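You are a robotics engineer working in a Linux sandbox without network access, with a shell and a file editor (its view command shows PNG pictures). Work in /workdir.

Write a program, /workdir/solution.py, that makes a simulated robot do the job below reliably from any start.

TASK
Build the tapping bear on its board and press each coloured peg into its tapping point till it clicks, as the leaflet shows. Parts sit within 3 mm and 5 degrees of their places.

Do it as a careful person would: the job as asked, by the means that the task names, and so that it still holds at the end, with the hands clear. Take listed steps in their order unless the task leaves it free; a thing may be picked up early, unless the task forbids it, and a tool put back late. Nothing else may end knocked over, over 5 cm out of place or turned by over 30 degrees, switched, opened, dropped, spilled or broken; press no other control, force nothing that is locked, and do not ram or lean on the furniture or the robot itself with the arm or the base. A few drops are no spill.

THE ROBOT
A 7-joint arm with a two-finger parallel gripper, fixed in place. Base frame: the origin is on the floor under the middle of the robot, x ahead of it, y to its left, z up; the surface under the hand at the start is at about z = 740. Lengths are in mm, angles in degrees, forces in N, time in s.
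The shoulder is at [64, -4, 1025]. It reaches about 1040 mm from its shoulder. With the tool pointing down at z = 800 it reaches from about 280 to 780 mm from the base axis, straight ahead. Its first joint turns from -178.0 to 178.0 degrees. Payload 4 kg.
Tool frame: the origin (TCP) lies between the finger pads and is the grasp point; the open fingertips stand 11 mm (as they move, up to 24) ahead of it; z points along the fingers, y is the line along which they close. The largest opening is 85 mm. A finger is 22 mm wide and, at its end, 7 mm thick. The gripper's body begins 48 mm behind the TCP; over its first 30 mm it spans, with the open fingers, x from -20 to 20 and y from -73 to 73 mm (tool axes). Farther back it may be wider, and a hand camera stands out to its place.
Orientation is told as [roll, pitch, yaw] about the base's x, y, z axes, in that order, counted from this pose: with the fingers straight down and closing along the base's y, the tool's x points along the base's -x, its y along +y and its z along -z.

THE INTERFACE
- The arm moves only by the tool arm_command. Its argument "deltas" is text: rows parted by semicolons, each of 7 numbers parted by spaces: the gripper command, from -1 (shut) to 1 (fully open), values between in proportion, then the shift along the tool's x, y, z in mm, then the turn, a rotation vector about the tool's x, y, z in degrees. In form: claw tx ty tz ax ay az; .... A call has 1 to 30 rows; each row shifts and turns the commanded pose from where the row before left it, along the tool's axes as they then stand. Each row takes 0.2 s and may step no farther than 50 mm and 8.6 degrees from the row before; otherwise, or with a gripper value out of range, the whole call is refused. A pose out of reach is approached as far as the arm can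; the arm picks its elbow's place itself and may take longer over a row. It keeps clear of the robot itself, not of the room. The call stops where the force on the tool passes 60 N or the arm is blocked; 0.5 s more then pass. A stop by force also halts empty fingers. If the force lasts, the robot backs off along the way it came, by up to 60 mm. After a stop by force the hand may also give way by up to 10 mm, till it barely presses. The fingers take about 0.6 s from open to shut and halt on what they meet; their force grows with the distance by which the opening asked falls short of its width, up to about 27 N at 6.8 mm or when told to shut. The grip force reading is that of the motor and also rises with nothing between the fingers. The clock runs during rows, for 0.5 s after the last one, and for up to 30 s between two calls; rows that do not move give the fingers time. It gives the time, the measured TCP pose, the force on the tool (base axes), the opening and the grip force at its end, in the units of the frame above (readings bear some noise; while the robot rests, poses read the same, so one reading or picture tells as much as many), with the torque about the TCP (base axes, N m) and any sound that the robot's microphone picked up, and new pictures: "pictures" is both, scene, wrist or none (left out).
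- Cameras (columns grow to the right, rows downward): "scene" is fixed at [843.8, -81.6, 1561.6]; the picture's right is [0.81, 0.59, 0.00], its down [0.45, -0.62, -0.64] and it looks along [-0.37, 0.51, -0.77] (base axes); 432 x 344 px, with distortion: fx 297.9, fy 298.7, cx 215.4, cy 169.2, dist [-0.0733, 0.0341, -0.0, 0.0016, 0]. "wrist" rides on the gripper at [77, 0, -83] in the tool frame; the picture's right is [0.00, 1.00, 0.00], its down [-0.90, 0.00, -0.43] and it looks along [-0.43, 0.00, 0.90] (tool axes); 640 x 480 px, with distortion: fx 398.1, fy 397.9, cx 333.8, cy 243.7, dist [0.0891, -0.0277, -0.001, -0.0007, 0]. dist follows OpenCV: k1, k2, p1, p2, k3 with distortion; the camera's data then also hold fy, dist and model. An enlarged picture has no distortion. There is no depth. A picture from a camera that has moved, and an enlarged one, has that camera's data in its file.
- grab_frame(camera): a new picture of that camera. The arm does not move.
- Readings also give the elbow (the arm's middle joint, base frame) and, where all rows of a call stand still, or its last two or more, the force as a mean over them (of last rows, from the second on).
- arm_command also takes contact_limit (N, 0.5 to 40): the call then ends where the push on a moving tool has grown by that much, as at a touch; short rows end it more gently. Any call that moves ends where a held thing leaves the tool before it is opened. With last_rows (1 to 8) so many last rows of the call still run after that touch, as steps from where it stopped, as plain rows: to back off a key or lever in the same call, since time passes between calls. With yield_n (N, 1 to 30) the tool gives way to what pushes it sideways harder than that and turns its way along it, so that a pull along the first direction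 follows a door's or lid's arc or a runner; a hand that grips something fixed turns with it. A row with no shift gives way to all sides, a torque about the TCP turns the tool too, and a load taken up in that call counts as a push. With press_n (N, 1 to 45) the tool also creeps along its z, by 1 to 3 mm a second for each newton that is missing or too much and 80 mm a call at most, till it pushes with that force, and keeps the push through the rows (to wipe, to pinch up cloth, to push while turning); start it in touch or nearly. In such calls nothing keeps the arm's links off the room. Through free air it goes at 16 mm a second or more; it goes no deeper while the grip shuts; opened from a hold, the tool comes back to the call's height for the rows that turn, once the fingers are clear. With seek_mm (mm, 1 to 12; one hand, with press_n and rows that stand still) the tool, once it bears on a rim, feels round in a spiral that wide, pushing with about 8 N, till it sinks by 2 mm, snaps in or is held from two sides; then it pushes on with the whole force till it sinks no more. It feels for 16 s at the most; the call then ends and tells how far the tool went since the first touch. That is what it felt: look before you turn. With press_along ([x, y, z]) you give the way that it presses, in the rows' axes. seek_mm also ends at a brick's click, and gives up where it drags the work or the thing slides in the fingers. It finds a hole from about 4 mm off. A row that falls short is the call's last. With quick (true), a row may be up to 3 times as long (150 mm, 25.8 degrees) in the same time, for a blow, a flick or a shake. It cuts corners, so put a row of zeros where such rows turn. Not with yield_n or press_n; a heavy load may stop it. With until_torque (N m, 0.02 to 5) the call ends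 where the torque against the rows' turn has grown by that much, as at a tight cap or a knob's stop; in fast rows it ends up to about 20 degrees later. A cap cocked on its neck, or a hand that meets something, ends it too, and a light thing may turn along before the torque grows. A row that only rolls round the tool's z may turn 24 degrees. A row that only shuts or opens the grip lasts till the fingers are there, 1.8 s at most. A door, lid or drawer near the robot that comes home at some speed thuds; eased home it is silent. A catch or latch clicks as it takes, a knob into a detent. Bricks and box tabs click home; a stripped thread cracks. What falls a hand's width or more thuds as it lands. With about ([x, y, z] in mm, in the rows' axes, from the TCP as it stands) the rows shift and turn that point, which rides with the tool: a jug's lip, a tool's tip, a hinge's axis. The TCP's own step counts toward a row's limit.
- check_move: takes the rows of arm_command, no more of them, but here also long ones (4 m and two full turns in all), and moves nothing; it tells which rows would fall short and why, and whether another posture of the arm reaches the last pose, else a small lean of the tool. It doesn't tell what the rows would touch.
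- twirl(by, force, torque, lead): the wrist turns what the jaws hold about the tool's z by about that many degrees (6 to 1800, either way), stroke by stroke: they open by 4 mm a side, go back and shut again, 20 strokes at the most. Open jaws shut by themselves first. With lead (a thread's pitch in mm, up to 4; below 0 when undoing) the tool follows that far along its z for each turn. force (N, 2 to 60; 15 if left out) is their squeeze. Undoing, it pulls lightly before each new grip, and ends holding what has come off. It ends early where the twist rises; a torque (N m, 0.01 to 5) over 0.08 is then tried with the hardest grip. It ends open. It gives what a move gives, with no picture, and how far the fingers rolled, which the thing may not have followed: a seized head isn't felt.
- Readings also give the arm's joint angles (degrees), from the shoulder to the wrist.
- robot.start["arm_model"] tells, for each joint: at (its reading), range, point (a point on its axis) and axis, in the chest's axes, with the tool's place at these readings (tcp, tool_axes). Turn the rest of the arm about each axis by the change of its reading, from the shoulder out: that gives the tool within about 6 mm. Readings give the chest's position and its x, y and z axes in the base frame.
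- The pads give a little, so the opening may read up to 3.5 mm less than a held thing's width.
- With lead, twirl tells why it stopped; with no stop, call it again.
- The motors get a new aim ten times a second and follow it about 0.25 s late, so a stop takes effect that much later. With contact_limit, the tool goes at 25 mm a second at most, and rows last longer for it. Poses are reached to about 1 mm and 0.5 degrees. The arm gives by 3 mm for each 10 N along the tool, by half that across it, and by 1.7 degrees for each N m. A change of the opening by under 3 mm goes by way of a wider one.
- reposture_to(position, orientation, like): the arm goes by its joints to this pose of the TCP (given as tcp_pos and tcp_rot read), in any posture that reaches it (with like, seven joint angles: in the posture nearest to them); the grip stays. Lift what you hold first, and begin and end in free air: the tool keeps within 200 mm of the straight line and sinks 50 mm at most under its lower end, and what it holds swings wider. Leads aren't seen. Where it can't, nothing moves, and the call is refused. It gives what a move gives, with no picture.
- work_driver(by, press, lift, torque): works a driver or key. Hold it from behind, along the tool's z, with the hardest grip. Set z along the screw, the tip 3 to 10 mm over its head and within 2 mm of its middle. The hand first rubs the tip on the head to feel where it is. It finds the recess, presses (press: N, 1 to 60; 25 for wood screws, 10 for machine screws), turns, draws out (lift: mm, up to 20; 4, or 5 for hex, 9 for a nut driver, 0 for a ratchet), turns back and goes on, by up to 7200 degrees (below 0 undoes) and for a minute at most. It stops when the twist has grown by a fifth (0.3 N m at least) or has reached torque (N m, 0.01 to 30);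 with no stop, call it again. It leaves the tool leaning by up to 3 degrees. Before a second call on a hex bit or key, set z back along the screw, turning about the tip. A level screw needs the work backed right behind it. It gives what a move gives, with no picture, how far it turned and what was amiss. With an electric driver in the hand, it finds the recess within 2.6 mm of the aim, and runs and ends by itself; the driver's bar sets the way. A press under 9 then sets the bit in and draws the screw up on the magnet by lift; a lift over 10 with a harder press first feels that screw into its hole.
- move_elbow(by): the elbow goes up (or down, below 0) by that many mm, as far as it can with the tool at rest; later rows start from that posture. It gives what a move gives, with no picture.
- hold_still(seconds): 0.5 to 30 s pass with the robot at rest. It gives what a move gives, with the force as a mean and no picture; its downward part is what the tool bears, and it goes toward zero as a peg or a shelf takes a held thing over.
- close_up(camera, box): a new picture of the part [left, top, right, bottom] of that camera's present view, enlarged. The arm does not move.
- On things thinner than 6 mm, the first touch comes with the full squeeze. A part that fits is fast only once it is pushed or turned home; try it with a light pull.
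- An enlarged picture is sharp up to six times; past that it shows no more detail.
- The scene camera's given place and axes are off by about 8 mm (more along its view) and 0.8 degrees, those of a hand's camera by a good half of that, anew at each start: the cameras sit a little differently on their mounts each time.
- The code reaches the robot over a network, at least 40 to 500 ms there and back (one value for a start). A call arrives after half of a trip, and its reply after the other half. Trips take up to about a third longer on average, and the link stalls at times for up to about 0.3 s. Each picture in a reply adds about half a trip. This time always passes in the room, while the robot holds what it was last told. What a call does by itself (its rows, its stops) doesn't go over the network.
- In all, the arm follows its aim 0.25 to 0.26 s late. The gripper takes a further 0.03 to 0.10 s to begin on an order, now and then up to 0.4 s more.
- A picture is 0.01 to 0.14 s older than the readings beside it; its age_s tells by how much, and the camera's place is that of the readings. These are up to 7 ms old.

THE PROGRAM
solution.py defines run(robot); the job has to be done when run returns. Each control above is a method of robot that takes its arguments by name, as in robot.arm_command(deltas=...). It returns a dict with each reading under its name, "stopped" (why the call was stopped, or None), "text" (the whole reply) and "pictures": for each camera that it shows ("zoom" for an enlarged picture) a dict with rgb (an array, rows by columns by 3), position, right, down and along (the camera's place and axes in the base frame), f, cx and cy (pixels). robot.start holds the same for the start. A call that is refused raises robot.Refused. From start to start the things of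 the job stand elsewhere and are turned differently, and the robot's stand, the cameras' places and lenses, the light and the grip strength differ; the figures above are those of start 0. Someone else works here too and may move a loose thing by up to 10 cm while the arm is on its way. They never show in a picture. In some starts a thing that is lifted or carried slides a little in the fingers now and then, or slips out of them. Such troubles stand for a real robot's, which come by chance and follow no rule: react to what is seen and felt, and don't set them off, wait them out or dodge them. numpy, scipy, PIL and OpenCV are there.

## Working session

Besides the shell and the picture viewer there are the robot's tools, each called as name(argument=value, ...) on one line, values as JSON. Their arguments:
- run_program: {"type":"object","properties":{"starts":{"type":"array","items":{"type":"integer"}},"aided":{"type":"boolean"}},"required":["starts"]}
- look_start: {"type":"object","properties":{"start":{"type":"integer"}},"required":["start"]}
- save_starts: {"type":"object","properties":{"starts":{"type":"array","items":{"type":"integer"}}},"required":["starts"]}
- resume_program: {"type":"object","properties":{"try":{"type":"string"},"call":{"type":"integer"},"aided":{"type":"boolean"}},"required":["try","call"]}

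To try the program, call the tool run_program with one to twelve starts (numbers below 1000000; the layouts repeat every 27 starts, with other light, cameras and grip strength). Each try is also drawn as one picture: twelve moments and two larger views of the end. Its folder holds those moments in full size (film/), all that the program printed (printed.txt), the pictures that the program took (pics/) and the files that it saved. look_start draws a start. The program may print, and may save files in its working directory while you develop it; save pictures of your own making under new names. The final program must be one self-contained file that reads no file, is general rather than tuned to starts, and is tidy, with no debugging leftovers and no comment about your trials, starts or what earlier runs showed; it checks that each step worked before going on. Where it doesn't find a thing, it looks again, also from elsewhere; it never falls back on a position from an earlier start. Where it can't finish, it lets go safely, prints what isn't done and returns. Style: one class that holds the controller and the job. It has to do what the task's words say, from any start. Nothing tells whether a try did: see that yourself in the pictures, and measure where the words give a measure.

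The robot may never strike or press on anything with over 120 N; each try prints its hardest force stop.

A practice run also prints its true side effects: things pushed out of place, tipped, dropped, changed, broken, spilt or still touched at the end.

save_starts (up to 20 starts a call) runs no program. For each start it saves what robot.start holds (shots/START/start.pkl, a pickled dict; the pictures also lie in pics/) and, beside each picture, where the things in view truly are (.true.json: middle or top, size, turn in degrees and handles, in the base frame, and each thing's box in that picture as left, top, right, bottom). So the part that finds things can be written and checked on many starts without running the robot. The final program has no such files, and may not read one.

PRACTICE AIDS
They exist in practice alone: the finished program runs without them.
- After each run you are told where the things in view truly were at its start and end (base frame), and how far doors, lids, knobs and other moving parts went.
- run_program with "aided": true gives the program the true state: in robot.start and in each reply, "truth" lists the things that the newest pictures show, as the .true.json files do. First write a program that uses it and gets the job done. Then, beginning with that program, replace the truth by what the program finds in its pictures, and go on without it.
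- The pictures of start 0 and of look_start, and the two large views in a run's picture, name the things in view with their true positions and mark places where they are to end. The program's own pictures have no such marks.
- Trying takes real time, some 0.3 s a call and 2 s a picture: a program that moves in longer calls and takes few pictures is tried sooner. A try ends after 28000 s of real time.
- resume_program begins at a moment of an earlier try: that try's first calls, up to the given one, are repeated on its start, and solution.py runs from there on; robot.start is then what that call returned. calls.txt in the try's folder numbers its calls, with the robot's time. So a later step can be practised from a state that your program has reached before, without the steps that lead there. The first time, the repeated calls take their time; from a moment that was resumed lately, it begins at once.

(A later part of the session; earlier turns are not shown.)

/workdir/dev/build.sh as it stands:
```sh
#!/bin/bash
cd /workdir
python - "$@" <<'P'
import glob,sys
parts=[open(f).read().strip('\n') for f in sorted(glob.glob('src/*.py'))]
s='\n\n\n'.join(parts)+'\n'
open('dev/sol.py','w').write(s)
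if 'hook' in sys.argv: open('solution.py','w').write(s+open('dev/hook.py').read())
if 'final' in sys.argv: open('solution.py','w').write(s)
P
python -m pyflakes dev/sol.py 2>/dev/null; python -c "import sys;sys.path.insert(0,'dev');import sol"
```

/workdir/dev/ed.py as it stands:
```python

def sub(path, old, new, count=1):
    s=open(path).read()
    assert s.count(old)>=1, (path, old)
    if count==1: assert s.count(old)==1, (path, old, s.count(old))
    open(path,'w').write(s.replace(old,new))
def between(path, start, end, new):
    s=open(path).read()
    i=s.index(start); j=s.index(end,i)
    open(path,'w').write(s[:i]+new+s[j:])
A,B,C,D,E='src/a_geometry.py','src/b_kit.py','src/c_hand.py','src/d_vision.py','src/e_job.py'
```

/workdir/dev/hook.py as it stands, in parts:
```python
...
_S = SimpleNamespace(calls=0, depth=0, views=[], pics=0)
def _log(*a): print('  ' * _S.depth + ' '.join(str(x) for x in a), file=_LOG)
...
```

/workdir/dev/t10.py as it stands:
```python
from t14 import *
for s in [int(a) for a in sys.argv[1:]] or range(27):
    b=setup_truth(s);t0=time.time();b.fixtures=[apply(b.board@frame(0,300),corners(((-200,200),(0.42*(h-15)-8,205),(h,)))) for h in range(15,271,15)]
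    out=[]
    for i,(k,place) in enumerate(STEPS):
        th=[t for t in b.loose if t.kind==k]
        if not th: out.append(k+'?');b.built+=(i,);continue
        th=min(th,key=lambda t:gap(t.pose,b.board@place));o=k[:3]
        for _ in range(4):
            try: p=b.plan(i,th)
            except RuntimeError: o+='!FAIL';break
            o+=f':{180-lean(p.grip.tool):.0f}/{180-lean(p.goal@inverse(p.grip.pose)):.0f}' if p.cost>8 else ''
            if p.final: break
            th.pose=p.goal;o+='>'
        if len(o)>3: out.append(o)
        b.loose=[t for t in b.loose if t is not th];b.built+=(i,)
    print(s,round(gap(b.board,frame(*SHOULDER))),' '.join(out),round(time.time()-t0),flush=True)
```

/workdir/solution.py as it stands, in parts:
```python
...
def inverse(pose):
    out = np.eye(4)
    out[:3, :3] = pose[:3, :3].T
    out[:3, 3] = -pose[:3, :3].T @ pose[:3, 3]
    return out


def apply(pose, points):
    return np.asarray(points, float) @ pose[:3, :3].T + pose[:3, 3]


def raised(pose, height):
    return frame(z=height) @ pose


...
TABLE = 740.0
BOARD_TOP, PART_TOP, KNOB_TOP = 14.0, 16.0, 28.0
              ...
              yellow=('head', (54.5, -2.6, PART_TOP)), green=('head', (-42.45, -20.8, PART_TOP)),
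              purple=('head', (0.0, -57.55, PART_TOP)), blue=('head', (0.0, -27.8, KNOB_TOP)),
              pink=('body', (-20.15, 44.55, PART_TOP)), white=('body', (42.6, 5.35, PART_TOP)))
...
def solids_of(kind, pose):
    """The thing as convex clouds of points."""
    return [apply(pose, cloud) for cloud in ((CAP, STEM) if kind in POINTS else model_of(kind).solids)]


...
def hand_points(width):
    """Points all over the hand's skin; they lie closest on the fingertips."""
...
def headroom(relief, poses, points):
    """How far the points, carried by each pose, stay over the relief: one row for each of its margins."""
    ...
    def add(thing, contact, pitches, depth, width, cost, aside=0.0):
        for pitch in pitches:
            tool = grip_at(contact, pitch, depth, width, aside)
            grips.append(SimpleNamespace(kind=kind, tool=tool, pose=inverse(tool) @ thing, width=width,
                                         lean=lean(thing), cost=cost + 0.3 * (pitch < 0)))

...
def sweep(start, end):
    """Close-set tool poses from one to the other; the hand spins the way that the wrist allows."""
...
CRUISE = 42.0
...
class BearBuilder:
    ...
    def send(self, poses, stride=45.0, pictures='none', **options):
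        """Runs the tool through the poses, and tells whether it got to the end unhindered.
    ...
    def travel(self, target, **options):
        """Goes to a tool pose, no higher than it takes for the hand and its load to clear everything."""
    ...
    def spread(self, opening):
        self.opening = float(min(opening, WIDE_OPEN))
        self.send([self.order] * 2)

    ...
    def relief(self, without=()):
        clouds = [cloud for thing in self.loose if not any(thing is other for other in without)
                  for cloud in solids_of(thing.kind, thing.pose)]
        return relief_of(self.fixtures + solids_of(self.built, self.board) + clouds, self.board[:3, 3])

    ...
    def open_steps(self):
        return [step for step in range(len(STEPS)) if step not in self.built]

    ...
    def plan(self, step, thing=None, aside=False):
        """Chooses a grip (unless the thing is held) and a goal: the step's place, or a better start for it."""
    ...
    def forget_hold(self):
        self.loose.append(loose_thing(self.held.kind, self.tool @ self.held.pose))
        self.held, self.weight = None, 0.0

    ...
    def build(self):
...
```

View /workdir/dev/m1.png

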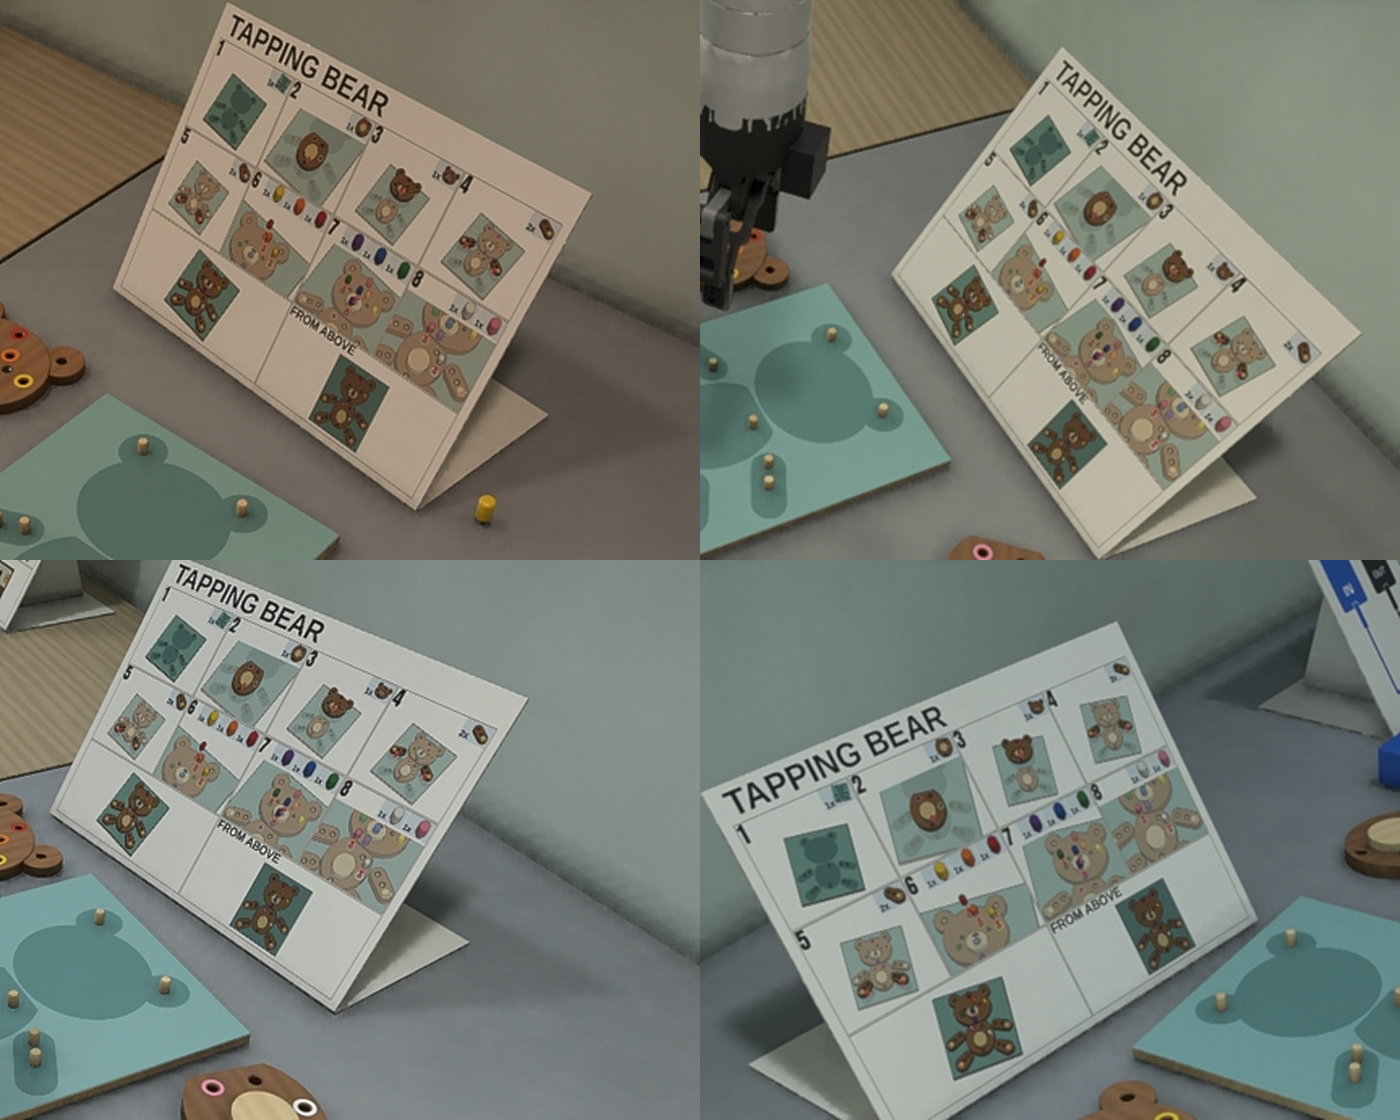

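```bash
cd /workdir && python - <<'E'
exec(open('/workdir/dev/ed.py').read())
sub(B,"purple=('head', (0.0, -57.55, PART_TOP)), blue=('head', (0.0, -27.8, KNOB_TOP)),","blue=('head', (0.0, -27.8, KNOB_TOP)), purple=('head', (0.0, -57.55, PART_TOP)),")
s=open('dev/build.sh').read()
s=s.replace("if 'final' in","if 'drop' in sys.argv: open('solution.py','w').write(s+open('dev/hook.py').read()+f'\\n_P={sys.argv[2]}\\n'+open('dev/drop.py').read())\nif 'final' in")
open('dev/build.sh','w').write(s)
open('dev/drop.py','w').write('''
_aim = BearBuilder.aim
def _drop(self, goal, height):
    if not hasattr(_S, 'rng'): _S.rng = np.random.default_rng(int(abs(self.mount[:3, 3] @ [1e5, 1e3, 1e4])) + _P[2]); _S.did = set()
    step = self.open_steps()[0]
    if step not in _S.did:
        _S.did.add(step)
        if _S.rng.random() < _P[step >= 6]:
            path = sweep(self.order, raised(goal, height) @ inverse(self.held.pose))
            pose = path[int(_S.rng.uniform(0.3, 0.999) * len(path))]
            points = np.vstack([hand_points(round(self.width)), *solids_of(self.held.kind, self.held.pose)])
            lift = max(12 - headroom(self.relief(), pose[None], points)[-1][0], TABLE + CRUISE - apply(pose, points)[:, 2].min(), 0)
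            self.travel(raised(pose, lift))
            _log('DROP', self.held.kind, apply(inverse(self.board), (self.tool @ self.held.pose)[:3, 3]))
            self.forget_hold(); self.spread(self.width + 8); self.send([self.order] * 4); self.opening = 0.0
            raise RuntimeError('DROPPED')
    return _aim(self, goal, height)
BearBuilder.aim = _drop
''')
s=open('dev/t10.py').read()
s=s.replace("try: p=b.plan(i,th)\n            except RuntimeError: o+='!FAIL';break","p=b.plan(i,th)\n            if not p: o+='!FAIL';break").replace("if p.cost>8 else ''","if p.cost>6 else ''")
open('dev/t10.py','w').write(s)
E
dev/build.sh drop "(0.6,0.0,0)"; (python dev/t10.py 0 1 2 3 4 5 6 7 8 9 10 11 12 13 > /tmp/a.txt & python dev/t10.py 14 15 16 17 18 19 20 21 22 23 24 25 26 > /tmp/b.txt; wait); cat /tmp/a.txt /tmp/b.txt | tr '\n' ';'
```

```text
0 623 bod:24/24 hea:24/24> 6;1 572  3;2 627 leg:0/0 3;3 603  4;4 649 hea:32/32 arm:32/32> leg:0/0 5;5 532  5;6 582 bod:24/24 hea:16/16 arm:0/0 3;7 578  3;8 584  3;9 629 gre:40/40 4;10 578  4;11 655 bod:16/16 hea:24/24> 6;12 545 arm:0/0 gre:40/50> 4;13 545  4;14 590 ora:40/50> yel:45/45>:40/50> 7;15 656 hea:32/32 arm:24/24 3;16 529  3;17 535 arm:0/0 4;18 521  5;19 662 hea:32/32>:16/16 6;20 644 whi:16/16>:40/50> 5;21 629 bod:24/24 hea:16/16 3;22 528  4;23 608  4;24 600  4;25 498  4;26 578 bod:24/24 4;
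```

```bash
cd /workdir; ls; ls dev src; wc -l src/*.py; cat dev/build.sh; cat dev/drop.py; cat dev/hook.py
```

```text
dev
pics
runs
shots
solution.py
src
src_v1
src_v2
start0
dev:
ba.py
base.py
build.sh
cal.pkl
cam.py
crop.py
drop.py
ed.py
hand.py
hand_seq.py
hook.py
lg.py
m1.png
m2.png
m3.png
m4.png
mont.py
off.py
p.pkl
rv.py
slides.py
sm.py
sol.py
t1.py
t10.py
t11.py
t12.py
t13.py
t14.py
t15.py
t16.py
t17.py
t18.py
t19.py
t2.py
t20.py
t21.py
t22.py
t23.py
t24.py
t25.py
t26.py
t3.py
t4.py
t5.py
t6.py
t7.py
t8.py
t9.py

src:
a_geometry.py
b_kit.py
c_hand.py
d_vision.py
e_job.py
  133 src/a_geometry.py
  120 src/b_kit.py
  187 src/c_hand.py
  460 src/d_vision.py
  622 src/e_job.py
 1522 total
#!/bin/bash
cd /workdir
python - "$@" <<'P'
import glob,sys
parts=[open(f).read().strip('\n') for f in sorted(glob.glob('src/*.py'))]
s='\n\n\n'.join(parts)+'\n'
open('dev/sol.py','w').write(s)
if 'hook' in sys.argv: open('solution.py','w').write(s+open('dev/hook.py').read())
if 'drop' in sys.argv: open('solution.py','w').write(s+open('dev/hook.py').read()+f'\n_P={sys.argv[2]}\n'+open('dev/drop.py').read())
if 'final' in sys.argv: open('solution.py','w').write(s)
P
python -m pyflakes dev/sol.py 2>/dev/null; python -c "import sys;sys.path.insert(0,'dev');import sol"

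_aim = BearBuilder.aim
def _drop(self, goal, height):
    if not hasattr(_S, 'rng'): _S.rng = np.random.default_rng(int(abs(self.mount[:3, 3] @ [1e5, 1e3, 1e4])) + _P[2]); _S.did = set()
    step = self.open_steps()[0]
    if step not in _S.did:
        _S.did.add(step)
        if _S.rng.random() < _P[step >= 6]:
            path = sweep(self.order, raised(goal, height) @ inverse(self.held.pose))
            pose = path[int(_S.rng.uniform(0.3, 0.999) * len(path))]
            points = np.vstack([hand_points(round(self.width)), *solids_of(self.held.kind, self.held.pose)])
            lift = max(12 - headroom(self.relief(), pose[None], points)[-1][0], TABLE + CRUISE - apply(pose, points)[:, 2].min(), 0)
            self.travel(raised(pose, lift))
            _log('DROP', self.held.kind, apply(inverse(self.board), (self.tool @ self.held.pose)[:3, 3]))
            self.forget_hold(); self.spread(self.width + 8); self.send([self.order] * 4); self.opening = 0.0
            raise RuntimeError('DROPPED')
    return _aim(self, goal, height)
BearBuilder.aim = _drop


# ======================= development hook (not part of the final program) =======================
import time as _time, traceback as _tb, pickle as _pickle
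np.set_printoptions(precision=2, suppress=True, linewidth=200)
_LOG = open('log.txt', 'w', buffering=1)
_S = SimpleNamespace(calls=0, depth=0, views=[], pics=0)
def _log(*a): print('  ' * _S.depth + ' '.join(str(x) for x in a), file=_LOG)
def _p(pose): return f'[{pose[0,3]:.1f} {pose[1,3]:.1f} {pose[2,3]:.1f} yaw {heading(pose[:,0]):.1f} lean {lean(pose):.1f}]'
def _fmt(x):
    if isinstance(x, np.ndarray) and x.shape == (4, 4): return _p(x)
    if isinstance(x, np.ndarray): return str(x) if x.size < 8 else f'array{x.shape}'
    if isinstance(x, SimpleNamespace):
        if hasattr(x, 'tones'): return f'view{getattr(x, "n", "")}'
        return '{' + ' '.join(f'{k}={_fmt(v)}' for k, v in vars(x).items() if k not in ('heights',)) + '}'
    if isinstance(x, (list, tuple)): return '(' + ', '.join(_fmt(v) for v in x) + ')'
    if isinstance(x, (float, np.floating)): return f'{x:.2f}'
    return 'fn' if callable(x) else str(x)
class _Robot:
    def __init__(s, r): s.r = r; s.start = r.start; s.Refused = r.Refused
    def __getattr__(s, name):
        def call(**k):
            _S.calls += 1
            try: r = getattr(s.r, name)(**k)
            except Exception as e:
                _log('#', _S.calls, name, 'REFUSED', e); raise
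            o = {a: (round(b, 1) if isinstance(b, float) else b) for a, b in k.items() if a not in ('deltas', 'pictures')}
            known = ('time', 'tcp_', 'force', 'torque', 'grip_', 'joint', 'elbow', 'chest', 'mean force', 'picture', 'wrist', 'scene', 'truth')
            extra = [l[:300] for l in r['text'].split('\n') if l.strip() and not l.startswith(known) and 'changed by as much' not in l]
            if 'tcp_pos' in r:
                _log('#', _S.calls, name[:3], k.get('deltas', '').count(';') + 1, o or '', f"t={r['time']}", r['tcp_pos'], r['tcp_rot'], 'F', r.get('mean force', r['force']), 'w', r['grip_width'], 'q', np.round(r['joint angles']).astype(int).tolist(), extra or '', r.get('heard') or '', r['stopped'] or '')
            return r
        return call
def _wrap(name):
    f = getattr(BearBuilder, name)
    def g(self, *a, **k):
        _log('>', name, *[_fmt(x) for x in a]); _S.depth += 1; t = _time.process_time()
        try: r = f(self, *a, **k)
        except BaseException as e:
            _S.depth -= 1; _log('!', name, repr(e)); raise
        _S.depth -= 1
        if r is not None and name != 'check_hold': _log('<', name, _fmt(r), f'cpu {_time.process_time() - t:.1f}')
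        if name in ('survey',):
            for th in self.loose: _log('   ', _fmt(th))
        if name == 'calibrate': _log('mount', self.mount[:3, 3], _p(self.board), self.gains)
        if name == 'check_hold': _log('held', self.held and self.held.pose[:3, 3], self.held and Rotation.from_matrix(self.held.pose[:3, :3] @ FINGERS_DOWN[:3, :3]).as_euler('zyx', degrees=True))
        if name == 'aim': _log('aimed', _fmt(self.aimed))
        return r
    setattr(BearBuilder, name, g)
for _n in [n for n, f in vars(BearBuilder).items() if callable(f) and n not in ('__init__', 'note', 'send', 'move', 'travel', 'spread', 'relief', 'view', 'mark_known', 'look_from', 'look_round', 'free_spots', 'identify', 'build', 'open_steps', 'place_of', 'past_load', 'persist', 'ease', 'lower', 'forget_hold', 'spot_board', 'rise', 'fit_board')]: _wrap(_n)
def _wrapf(name):
    f = globals()[name]
    def g(*a, **k):
        r = f(*a, **k); _log('=', name, _fmt(r)); return r
    globals()[name] = g
for _n in ('refind', 'stands_at'): _wrapf(_n)
_view = BearBuilder.view
def _v(self):
    v = _view(self); v.n = _S.calls
    pic = dict(self.reply['pictures']['wrist']); pic['rgb'] = cv2.imencode('.jpg', pic['rgb'], [1, 97, cv2.IMWRITE_JPEG_SAMPLING_FACTOR, cv2.IMWRITE_JPEG_SAMPLING_FACTOR_444])[1]
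    with open('views.pkl', 'ab') as f:
        _pickle.dump(dict(n=v.n, pic=pic, tool=self.tool, width=self.width, mount=self.mount, gains=self.gains, board=self.board, built=self.built, loose=self.loose, held=self.held, fixtures=self.fixtures, truth=self.reply.get('truth')), f)
    return v
BearBuilder.view = _v
def run(robot):
    b = BearBuilder(_Robot(robot))
    try: b.build()
    except BaseException:
        _log(_tb.format_exc()); print(_tb.format_exc()[-600:])
    b.leave()
    _log('END', b.built, 'cpu', _time.process_time())
```

```bash
cd /workdir; cat src/e_job.py
```

```text
# ---------------------------------------------------------------------------------------------
# The job. Whatever goes amiss raises RuntimeError; the hand then backs off, looks again and retries.
# ---------------------------------------------------------------------------------------------

CRUISE = 42.0
ATTEMPTS = 18
ALL_KINDS = [*HOLES, *POINTS]


class BearBuilder:
    def __init__(self, robot):
        self.robot = robot
        self.clicks = 0
        self.weight = 0.0
        self.note(robot.start)
        self.mount = inverse(self.tool) @ told_pose(robot.start['pictures']['wrist'])
        self.gains = np.ones(3)
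        self.opening = WIDE_OPEN
        self.board = None
        self.built = ()
        self.held = None
        self.loose, self.decoys, self.fixtures, self.overview, self.gone = [], [], [], [], []
        self.wary = self.hindered = False

    # ---- moving -------------------------------------------------------------------------------

    def note(self, reply):
        self.reply = reply
        self.tool = self.order = frame(*reply['tcp_pos'], *reply['tcp_rot'][::-1]) @ FINGERS_DOWN
        self.force = np.add(reply.get('mean force', reply['force']), [0, 0, self.weight])
        self.width = float(np.clip(reply['grip_width'], 0, WIDE_OPEN))
        self.clicks += any(sound in str(reply.get('heard')) for sound in ('snap', 'click'))

    def send(self, poses, stride=45.0, pictures='none', **options):
        """Runs the tool through the poses, and tells whether it got to the end unhindered.

        Rows count from the pose last ordered, which in free air is drawn a little toward the measured one.
        """
        rows, last = [], self.order
        for pose in poses:
            step = inverse(last) @ pose
            turn = Rotation.from_matrix(step[:3, :3]).as_rotvec()
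            count = int(max(np.linalg.norm(step[:3, 3]) / stride, np.degrees(np.linalg.norm(turn)) / 8.3)) + 1
            rows += [[2 * self.opening / WIDE_OPEN - 1, *step[:3, 3] @ cv2.Rodrigues(turn * k / count)[0] / count,
                      *np.degrees(turn) / count] for k in range(count)]
            last = pose
        while rows:
            deltas = '; '.join(' '.join(f'{value:.3f}' for value in row) for row in rows[:30])
            rows = rows[30:]
            self.note(self.robot.arm_command(deltas=deltas, pictures='none' if rows else pictures, **options))
            if self.held and (self.width < self.held.width - 9 or 'left the' in str(self.reply['stopped'])):
                self.forget_hold()
                raise RuntimeError('it slipped out of the fingers')
            if self.reply['stopped'] or 'out of reach' in self.reply['text']:
                return False
        self.order = nudged(last, step_between(last, self.tool) * (0.3 if np.linalg.norm(self.force) < 1.5 else 0.0))
        return True

    def move(self, *poses, **options):
        """Goes through the poses in free air, and makes good what the arm is left short of the last one."""
        target = poses[-1]
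        for path, tolerance in ((poses, 4.0), ((), 7.0)):
            if not self.send([*path, target, target], **options):
                break
            if np.linalg.norm(self.tool[:3, 3] - target[:3, 3]) < tolerance:
                return
        self.hindered = True
        raise RuntimeError('the arm did not get where it was sent')

    def travel(self, target, **options):
        """Goes to a tool pose, no higher than it takes for the hand and its load to clear everything."""
        path = sweep(self.order, target)
        points = hand_points(round(max(self.width, self.opening)))
        if self.held:
            points = np.vstack([points, *solids_of(self.held.kind, self.held.pose)])
        need = np.maximum(12 - headroom(self.relief(), path, points)[-1], 0)
        if gap(self.tool, target) > 30:
            need = np.maximum(need, TABLE + CRUISE - path[:, 2, 3] - (path[:, 2, :3] @ points.T).min(1))
        need = cv2.dilate(need[None], np.ones((1, 5), np.uint8))[0]
        need = np.minimum(np.maximum.accumulate(need), np.maximum.accumulate(need[::-1])[::-1])
        path = [raised(pose, lift) for pose, lift in zip(path, need)]
        start = [path[0]] * 2 if need[0] > 1 else []
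        end = [path[-1]] * 2 if need[-1] > 1 else []
        self.move(*start, *(path[1:-1] if self.held else path[2:-1:2]), *end, target, **options)

    def lower(self, target, force):
        """Goes slowly to a pose just below, till a touch of that force; it tells how much of the way is left."""
        arrived = self.send([target] * 3, stride=5.0, contact_limit=force)
        left = self.tool[2, 3] - target[2, 3]
        if not arrived:
            self.order = raised(target, left)
        return left

    def press(self, seat, force):
        """Sinks the tool step by step, till a click or that force; it tells how far it then is over its seat.

        The arm bows outward under load, so each step is steered back to the seat, and gives way to side forces.
        """
        clicks, outward = self.clicks, unit((seat[:3, 3] - SHOULDER) * [1, 1, 0])
        for _ in range(16):
            if self.clicks > clicks or self.force[2] > force or self.tool[2, 3] < seat[2, 3] - 5:
                break
            load = np.clip(self.force[2] / 3, 0, 1)
            step = 0.6 * load * step_between(self.tool, seat) + np.r_[self.force / 4 - 0.8 * load * outward, 0, 0, 0]
            step[2] = -3.0
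            self.send([nudged(self.order, step)] * 3)
        return self.tool[2, 3] - seat[2, 3]

    def ease(self):
        """Takes the push off whatever the tool bears on."""
        for _ in range(3):
            if self.force[2] > 3:
                self.send([self.tool] * 3)

    def spread(self, opening):
        self.opening = float(min(opening, WIDE_OPEN))
        self.send([self.order] * 2)

    def rise(self, height, stride=12.0, **options):
        return self.send([raised(self.order, max(height, 0.0))] * 2, stride, **options)

    def unwind(self):
        """Brings the arm, at a safe height, into its elbow-up posture."""
        offset = self.tool[:3, 3] - SHOULDER
        azimuth = float(heading(offset))
        self.rise(TABLE + 330 - self.tool[2, 3], 25.0)
        for radius in (np.clip(np.linalg.norm(offset[:2]), 450, 550), 500):
            spot = apply(frame(*SHOULDER[:2], TABLE + 340, azimuth), [radius, 0, 0]).tolist()
            with suppress(self.robot.Refused):
                self.note(self.robot.reposture_to(position=spot, orientation=[0, 0, wrap(azimuth + 180)],
                                                  like=[azimuth, 20, 0, 80, 0, 80, 0]))
                break
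        self.hindered = False

    # ---- looking ------------------------------------------------------------------------------

    def relief(self, without=()):
        clouds = [cloud for thing in self.loose if not any(thing is other for other in without)
                  for cloud in solids_of(thing.kind, thing.pose)]
        return relief_of(self.fixtures + solids_of(self.built, self.board) + clouds, self.board[:3, 3])

    def view(self):
        """The newest picture of the hand camera, less what the fingers cover in it."""
        view = view_of(self.reply['pictures']['wrist'], self.tool, self.mount, self.gains)
        cover(view, view.free, [apply(self.tool, corners(box)) for box in finger_boxes(self.width)], 0, 4)
        return view

    def past_load(self, view):
        """The view, less what the held thing covers in it."""
        load = solids_of(self.held.kind, self.tool @ self.held.pose) if self.held else []
        return altered(view, free=cover(view, view.free.copy(), load, 0, 5))

    def mark_known(self, view):
        """Marks the wood and the painted rings in a view, lest they be taken for pegs."""
        parts = [(thing.kind, thing.pose) for thing in self.loose if thing.kind not in POINTS]
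        parts += [(STEPS[step][0], self.place_of(step)) for step in self.built if step < len(PLACES)]
        for kind, pose in parts:
            cover(view, view.wood, solids_of(kind, pose), 1, 2)
            cover(view, view.rings, [moved(pose, oval(x, y, 10.5), z) for part, (x, y, z) in POINTS.values()
                                     if part == kind], 1)
        for step in self.built:
            if step >= len(PLACES):
                cover(view, view.rings, [apply(self.place_of(step), CAP)], 1, 3)

    def look_from(self, eye, twist=0.0, pitch=25.0, spot=None):
        """Takes a picture, of the spot if one is given, with the camera as near to the eye as the arm can bring it."""
        tools, costs = [], []
        for back, spin, tip in product(range(0, 201, 40), range(-120, 121, 20), range(5, 46, 5)):
            tool = frame(*eye, heading(eye - SHOULDER)) @ frame(-back, 0, -back / 4, 180 + spin, tip) @ FINGERS_DOWN
            tools.append(tool @ frame(*-CAMERA))
            costs.append(back / 6 + abs(spin - twist) / 30 + abs(tip - pitch) / 10)
        tools = np.array(tools)
        costs = costs + strain(tools)
        if spot is not None:
            right, down, ahead, _ = (np.linalg.inv(tools @ self.mount) @ np.r_[spot, 1.0]).T
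            ahead = np.maximum(ahead, 1.0)
            costs += 40 * (np.maximum(np.abs(right / ahead) - 0.42, 0) + np.maximum(np.abs(down / ahead + 0.05) - 0.25, 0))
        order = np.argsort(costs)[:300]
        order = order[np.isfinite(costs[order]) & (headroom(self.relief(), tools[order], hand_points(85))[-1] > 10)]
        if not len(order):
            return []
        self.travel(tools[order[0]], pictures='wrist')
        return [self.past_load(self.view())]

    def look_round(self, spot, height, span):
        """Two pictures of a spot, from either side of it along the table."""
        if not self.held:
            self.opening = WIDE_OPEN
        eyes = [np.r_[spot[:2], TABLE + height] + side * span * self.board[:3, 0] for side in (-1, 1)]
        eyes.sort(key=lambda eye: np.linalg.norm(eye - self.tool[:3, 3]))
        views = [view for eye in eyes for view in self.look_from(eye, spot=spot)]
        if not views:
            raise RuntimeError('the camera cannot be brought there')
        return views

    def spot_board(self, view, radius, freedom):
        fits = [fit([view], self.built, pose, freedom, reaches=(14, 9, 6, 4, 2))
                for pose in spot_parts(view, self.built, radius=radius)]
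        return max(fits, key=lambda found: found.support * min(found.share, 0.6))

    def fit_board(self, views, pose, freedom):
        """The board, fitted by what the mounted parts leave of it, for they have some play."""
        parts = [cloud for step in self.built for cloud in solids_of(STEPS[step][0], pose @ STEPS[step][1])]
        views = [altered(view, free=cover(view, view.free.copy(), parts, 0, 3 * zoom(view, pose[:3, 3])))
                 for view in views]
        return fit(views, (), pose, freedom, reaches=(4, 2, 1.2))

    def find_board(self):
        """Finds the board where the scene camera shows it, or else by sweeping the hand camera over the table."""
        picture = self.robot.grab_frame(camera='scene')['pictures']['scene']
        self.board = self.spot_board(view_of(picture, told_pose(picture), np.eye(4), 1.0), 1300, FLAT).pose
        spots = [self.board[:2, 3]] + [apply(frame(yaw=yaw), [550, 0, 0])[:2] for yaw in (45, 15, -15, -45, 75)]
        for spot in spots:
            for view in self.look_from(np.r_[spot, TABLE + 400]):
                found = self.spot_board(view, 450, ANYHOW)
                if found.support > 0.6:
                    self.board = frame(*found.pose[:2, 3], TABLE, heading(found.pose[:, 0]))
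                    self.gains = self.gains * white_balance(view, found.pose)
                    return
        raise RuntimeError('the board is nowhere to be seen')

    def calibrate(self):
        """Measures where the hand camera really sits, from several views of the board."""
        views = []
        for x, y, height, twist, pitch in ((0, -130, 270, 0, 45), (-90, -60, 240, 100, 15), (-110, 10, 300, 0, 25),
                                           (0, 50, 260, 0, 10), (110, 10, 300, 0, 25), (90, -60, 240, -100, 15)):
            views += self.look_from(apply(self.board, [x, y, height]), twist, pitch)
        self.mount, self.board = calibrate(views, self.board, self.mount)

    def identify(self, views, kinds):
        """Brings the list of loose things up to date, for these kinds, with what the views show."""
        wanted = [STEPS[step][0] for step in self.open_steps()] + ['block']
        if self.held:
            wanted.remove(self.held.kind)
        seated = [self.place_of(step) for step in self.built if step < len(PLACES)]
        for pegs in (False, True):
            group = [kind for kind in dict.fromkeys(wanted) if kind in kinds and (kind in POINTS) == pegs]
            sightings = [altered(thing, merit=thing.merit - 0.05) for thing in self.loose if thing.kind in group
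                         and not any(in_sight(view, thing.pose[:3, 3], 20 if pegs else 45) for view in views)]
            self.loose = [thing for thing in self.loose if thing.kind not in group]
            if pegs and group:
                for view in views:
                    self.mark_known(view)
                floors = self.relief(without=[thing for thing in self.loose if thing.kind in POINTS])
                sightings += [found for kind in group for found in find_pegs(views, kind, floors, self.board)]
            else:
                sightings += [found for kind in group for found in find_parts(views, kind, self.wary)
                              if all(np.linalg.norm(found.pose[:3, 3] - pose[:3, 3]) > 12 for pose in seated)]
            for found in sorted(sightings, key=lambda found: -found.merit):
                rivals = self.loose + [decoy for decoy in self.decoys if decoy.kind == found.kind]
                if (sum(thing.kind == found.kind for thing in self.loose) < wanted.count(found.kind)
                        and all(gap(found.pose, thing.pose) > 12 for thing in rivals)):
                    self.loose.append(found)

    def survey(self, shift=0.0):
        """Looks over the whole work area for the loose things and for what stands in the way."""
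        if not self.held:
            self.opening = WIDE_OPEN
        spots = [(x + shift, -140) for x in range(400, -401, -200)] + [(x - shift, 90) for x in range(-400, 401, 200)]
        self.overview = [view for x, y in spots for view in self.look_from(apply(self.board, [x, y, 380]))]
        self.fixtures = self.fixtures or find_leaflet(self.overview, self.board) + find_boxes(self.overview)
        self.gone = []
        self.identify(self.overview, ALL_KINDS)

    def locate(self, step):
        """Finds the step's thing and takes a close look at it."""
        kind = STEPS[step][0]

        def nearest(pose):
            return min((thing for thing in self.loose if thing.kind == kind),
                       key=lambda thing: gap(thing.pose, pose), default=None)
< truncated lines 272-326 >
... [step for step in range(len(STEPS)) if step not in self.built]

    def place_of(self, step):
        return self.board @ STEPS[step][1]

    def free_spots(self, thing, relief):
        """Poses in which this thing, or else the held one, could be set down on the table, and what each costs."""
        kind, pose = (thing.kind, thing.pose) if thing else (self.held.kind, self.tool @ self.held.pose)
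        gone = self.gone + (solids_of(kind, pose) if thing else [])
        spots = [self.board @ frame(x, y) for x, y in product(range(-360, 421, 30), range(-120, 181, 30))]
        if kind in POINTS:
            outline = np.vstack([oval(0, 0, radius) for radius in (1, 10, 20, 30, 40)])
            rests = [frame(z=PEG_FOOT, yaw=yaw) for yaw in range(0, 360, 15)]
            rests += [frame(z=PEG_RADIUS, yaw=yaw, pitch=90) @ frame(yaw=spin)
                      for yaw, spin in product(range(0, 360, 30), (0, 180))]
        else:
            outline = np.vstack([cloud[cloud[:, 2] == 0, :2] * share for cloud in model_of(kind).solids
                                 for share in (1, 0.7, 0.4)])
            spots = [spot @ frame(yaw=yaw) for spot in spots for yaw in range(0, 360, 30)]
            rests = [np.eye(4)]
        spots, points = np.array(spots), moved(np.eye(4), outline, 1.0)
        room = headroom(relief, spots, points)
        spots, tight = spots[room[2] > 0], room[3][room[2] > 0] < 0
        costs = (4.0 + 3.0 * tight + 200 * clutter(self.overview, spots, points[::3], gone)
                 + [gap(spot, pose) / 150 + abs(gap(spot, frame(*SHOULDER)) - 560) / 60 for spot in spots])
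        order = np.argsort(costs)[:8 if kind in POINTS else 250]
        return (spots[order, None] @ np.array(rests)).reshape(-1, 4, 4), np.repeat(costs[order], len(rests))

    def plan(self, step, thing=None, aside=False):
        """Chooses a grip (unless the thing is held) and a goal: the step's place, or a better start for it."""
        kind, place = STEPS[step][0], self.place_of(step)
        relief, known = self.relief(without=[thing]), {}
        goals = np.array([place @ frame(yaw=yaw) for yaw in range(0, 360, 15 if kind in POINTS else 360)])

        def tolls(grips, poses):
            keys = [(id(poses), grip is self.held, *np.round(grip.pose[:3].ravel(), 2)) for grip in grips]
            for grip, key in zip(grips, keys):
                if key not in known:
                    tools = poses @ inverse(grip.pose)
                    known[key] = (toll(relief, tools, grip.width + SLACK, grip is self.held)
                                  + np.abs(tools - self.tool)[:, :3, 0].sum(1) / 5)
            return np.array([known[key] for key in keys])

        def prospects(spots, detours):
            """For each spot, what it costs to bring the thing from there to its place, by up to three more grips."""
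            later = grips_of(kind, place) + (grips_of(kind, place @ frame(pitch=90)) if kind in POINTS else [])
            putting, holding = tolls(later, spots), tolls(later, goals).min(1, keepdims=True)
            taking = putting + [np.where(np.abs(lean(spots) - grip.lean) < 45, grip.cost, np.inf) for grip in later]
            marks = np.round(spots[:, :3, 2 * (kind in POINTS):].reshape(len(spots), -1), 2)
            alike = np.unique(marks, axis=0, return_inverse=True)[1].ravel()
            for _ in range(3):
                resting = np.full(len(spots), 200.0)
                np.minimum.at(resting, alike, (taking + holding).min(0))
                holding = np.minimum(holding, (putting + detours + resting[alike]).min(1, keepdims=True))
            return resting[alike]

        grips = ways_to_take(thing, relief) if thing else [self.held]
        if not grips:
            return None
        picks = np.array([[grip.cost] for grip in grips]) * bool(thing)
        costs, poses = picks + tolls(grips, goals) + (np.inf if aside else 0.0), goals
        if costs.min() > 18:
            spots, detours = self.free_spots(thing, relief)
            costs = np.hstack([costs, picks + tolls(grips, spots) + detours + prospects(spots, detours)])
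            poses = np.vstack([goals, spots])
        if costs.min() == np.inf:
            return None
        row, column = np.unravel_index(costs.argmin(), costs.shape)
        return SimpleNamespace(grip=grips[row], goal=poses[column], final=column < len(goals), cost=costs.min())

    # ---- handling -----------------------------------------------------------------------------

    def pick(self, thing, grip):
        """Hovers over the thing, makes sure that it is still there, takes it and lifts it."""
        kind = thing.kind
        self.opening = grip.opening
        self.travel(raised(grip.tool, HOVER), pictures='wrist')
        view = self.view()
        if kind in POINTS:
            self.mark_known(view)
        found = refind(view, thing)
        if found.support < 0.45:
            raise RuntimeError(f'the {kind} is no longer where it was')
        tool = found.pose @ inverse(thing.pose) @ grip.tool
        if self.lower(raised(tool, 8), 4.0) > 3 or self.lower(tool, 4.0) > 2.5:
            raise RuntimeError(f'the fingers met something beside the {kind}')
        pose = inverse(self.tool) @ tool @ grip.pose
        pose[1, 3] = grip.pose[1, 3]
        self.spread(0)
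        if abs(self.width - grip.width + 1) > 4:
            self.spread(grip.opening)
            raise RuntimeError(f'the fingers missed the {kind}')
        self.loose = [other for other in self.loose if other is not thing]
        self.gone += solids_of(kind, thing.pose)
        self.held = altered(grip, pose=pose)
        self.move(raised(self.order, 25), stride=12.0, pictures='wrist')
        self.check_hold()

    def check_hold(self):
        """Weighs the held thing, measures in the newest picture how it sits in the fingers, and gives that picture."""
        view = self.view()
        self.weight = float(np.clip(self.weight - self.force[2], 0, 3))
        self.held.pose = fit_held(view, self.held.kind, self.held.pose)
        return view

    def forget_hold(self):
        self.loose.append(loose_thing(self.held.kind, self.tool @ self.held.pose))
        self.held, self.weight = None, 0.0

    def release(self, **options):
        self.ease()
        self.forget_hold()
        self.spread(self.width + SLACK - 1)
        self.move(raised(self.order, HOVER), stride=10.0, **options)

    def carry(self, goal, height):
        """Brings the held thing over a goal; if it has slid on the way, the hand makes up for it."""
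        for _ in range(3):
            self.travel(raised(goal, height) @ inverse(self.held.pose), pictures='wrist')
            view = self.check_hold()
            off = step_between(raised(goal, height), self.tool @ self.held.pose)
            if toll(self.relief(), goal[None] @ inverse(self.held.pose), self.held.width + SLACK, True)[0] == np.inf:
                break
            if np.linalg.norm(off[:3]) < 6 and np.linalg.norm(off[3:]) < 4:
                return view
        raise RuntimeError(f'the {self.held.kind} has shifted in the fingers')

    def put_down(self, goal):
        self.carry(goal, 20)
        rest = goal @ inverse(self.held.pose)
        self.lower(raised(rest, 4), 3.0)
        self.press(rest, 1.5)
        self.release()

    def set_aside(self):
        """Sets the held thing down on a free spot: in a pose that it can rest in, or else just as it is held."""
        kind, pose = self.held.kind, self.held.pose
        plan = self.plan(next(step for step in self.open_steps() if STEPS[step][0] == kind), aside=True)
        if plan:
            return self.put_down(plan.goal)
        spots, costs = self.free_spots(None, self.relief())
        height = TABLE + np.vstack([hand_points(round(self.width)), *solids_of(kind, pose)])[:, 2].max()
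        tools = np.array([frame(*spot[:2, 3], height, heading((spot @ inverse(pose))[:, 1]) - 90) @ FINGERS_DOWN
                          for spot in spots])
        tool = tools[(costs + strain(tools)).argmin()]
        self.travel(raised(tool, 30))
        self.lower(raised(tool, -10), 3.0)
        return self.release()

    def aim(self, goal, height):
        """Hovers over the held thing's place; gives the tool pose that seats it, from one picture of both."""
        view = self.past_load(self.carry(goal, height))
        found = self.fit_board([view], self.board, np.array([1.0, 1.0, 0.3, 0, 0, 0.05]))
        place = self.board
        if self.held.kind in POINTS:
            kind = POINTS[self.held.kind][0]
            place = self.board @ dict(PLACES)[kind]
            part = fit([view], kind, place, np.array([1.0, 1.0, 0.3, 0, 0, 0.3]), reaches=(4, 2, 1.5, 1.2))
            found = part if part.share else altered(found, pose=found.pose @ dict(PLACES)[kind])
        self.aimed = (found.support, found.share, (found.pose @ inverse(place) @ goal - goal)[:3, 3])
        if found.support < 0.4 and found.share > 0:
            self.review()
            raise RuntimeError('its place is not where it was')
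        return found.pose @ inverse(place) @ goal @ inverse(self.held.pose)

    def fit_in(self, goal, depth, push):
        """Lets the held thing down into its place; where it stays on a rim, it is lifted and aimed anew."""
        for offset in (0.0, 0.0, 2.2, -2.2):
            seat = self.aim(goal, depth + 17)
            seat = frame(*offset * unit(np.cross(seat[:3, 1], [0, 0, 1]))) @ seat
            self.lower(raised(seat, depth + 2), 4.0)
            if push(seat):
                return
            self.ease()
            self.rise(depth + 5, 6.0)
        self.set_aside()
        self.review()
        raise RuntimeError('it does not go into its place')

    def mount_part(self, step, goal):
        """Lowers the held part on to its dowels, and sees that it lies flat in its place."""
        self.fit_in(goal, KNOB_TOP - BOARD_TOP, lambda seat: self.press(seat, 3.0) < 2 or self.press(seat, 9.0) < 3)
        self.release(pictures='wrist')
        if not self.in_place(step, [self.view()]):
            self.review()
            raise RuntimeError('it does not lie in its place')
        self.finish(step)

    def insert_peg(self, step, goal):
        """Sets the held peg in its tapping point and presses till it clicks."""
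        clicks = self.clicks
        self.fit_in(goal, PEG_FOOT - CAP_HALF, lambda seat: self.press(seat, 20.0) < 2 or self.clicks > clicks)
        self.release()
        if self.clicks == clicks and not self.press_home(step):
            raise RuntimeError('it did not click')
        self.finish(step)

    def press_home(self, step):
        """Presses with the shut fingertips on a peg that stands in its tapping point; tells whether it is home."""
        clicks, top = self.clicks, raised(self.place_of(step), CAP_HALF)
        tools = np.array([grip_at(top @ frame(yaw=yaw), pitch, 11 * np.sin(np.radians(pitch)), 0.0, 0.15 * pitch)
                          for yaw, pitch in product(range(0, 360, 15), (0, 8, 16, 24))])
        others = self.relief(without=[thing for thing in self.loose if thing.kind == STEPS[step][0]])
        tool = tools[(toll(others, tools, 0.0) + 30 * (1 + tools[:, 2, 2])).argmin()]
        self.opening = 0.0
        self.travel(raised(tool, 25))
        self.lower(raised(tool, 12), 4.0)
        left = self.press(tool, 2.0)
        if left < 7.5:
            left = self.press(tool, 20.0)
        self.ease()
        self.move(raised(self.order, HOVER))
        return self.clicks > clicks or abs(left) < 2

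    def finish(self, step):
        place = self.place_of(step)
        self.loose = [thing for thing in self.loose if thing.kind != STEPS[step][0] or gap(thing.pose, place) > 50]
        self.built += (step,)
        self.wary = False

    # ---- the job ------------------------------------------------------------------------------

    def advance(self, step):
        """One attempt at a step: its thing is fetched, and goes to its place or to a better start."""
        kind, place = STEPS[step][0], self.place_of(step)
        if self.held and self.held.kind != kind:
            self.set_aside()
        if not self.held:
            if (any(thing.kind == kind and gap(thing.pose, place) < 30 for thing in self.loose)
                    and self.in_place(step, self.look_round(place[:3, 3], 250, 120))
                    and (kind not in POINTS or self.press_home(step))):
                return self.finish(step)
            thing = self.locate(step)
            plan = self.plan(step, thing)
            if not plan:
                raise RuntimeError('there is no way to take it')
            self.pick(thing, plan.grip)
        plan = self.plan(step)
        if not plan:
            return self.set_aside()
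        if not plan.final:
            return self.put_down(plan.goal)
        return self.insert_peg(step, plan.goal) if kind in POINTS else self.mount_part(step, plan.goal)

    def back_off(self):
        """Lifts the hand clear after trouble; if the arm itself was hindered, it is brought into its posture."""
        self.wary = True
        with suppress(RuntimeError):
            self.ease()
            self.rise(min(TABLE + 110 - self.tool[2, 3], HOVER))
            if self.hindered:
                self.unwind()

    def persist(self, name, action, done):
        """Repeats an action till it is done, and tells whether it was."""
        for _ in range(ATTEMPTS):
            if done():
                break
            try:
                action()
            except (RuntimeError, self.robot.Refused) as trouble:
                print(f'{name}: {trouble}')
                self.back_off()
        return done()

    def prepare(self):
        self.unwind()
        self.find_board()
        self.calibrate()
        self.survey()

    def build(self):
        if self.persist('first look', self.prepare, lambda: bool(self.overview)):
            for _ in range(3):
                while self.open_steps():
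                    step = self.open_steps()[0]
                    if not self.persist(STEPS[step][0], lambda: self.advance(step), lambda: self.open_steps()[:1] != [step]):
                        return
                self.review()
                if not self.open_steps():
                    return

    def leave(self):
        """Lets go safely, takes the hand away and says how the job stands."""
        self.persist('letting go', self.set_aside, lambda: not self.held)
        with suppress(RuntimeError, self.robot.Refused):
            self.rise(TABLE + 250 - self.tool[2, 3], 25.0)
        undone = [STEPS[step][0] + ' peg' * (step >= len(PLACES)) for step in self.open_steps()]
        print('Not done: ' + ', '.join(undone) if undone else 'The bear is built and all its pegs are home.')


def run(robot):
    builder = BearBuilder(robot)
    try:
        builder.build()
    finally:
        builder.leave()
```

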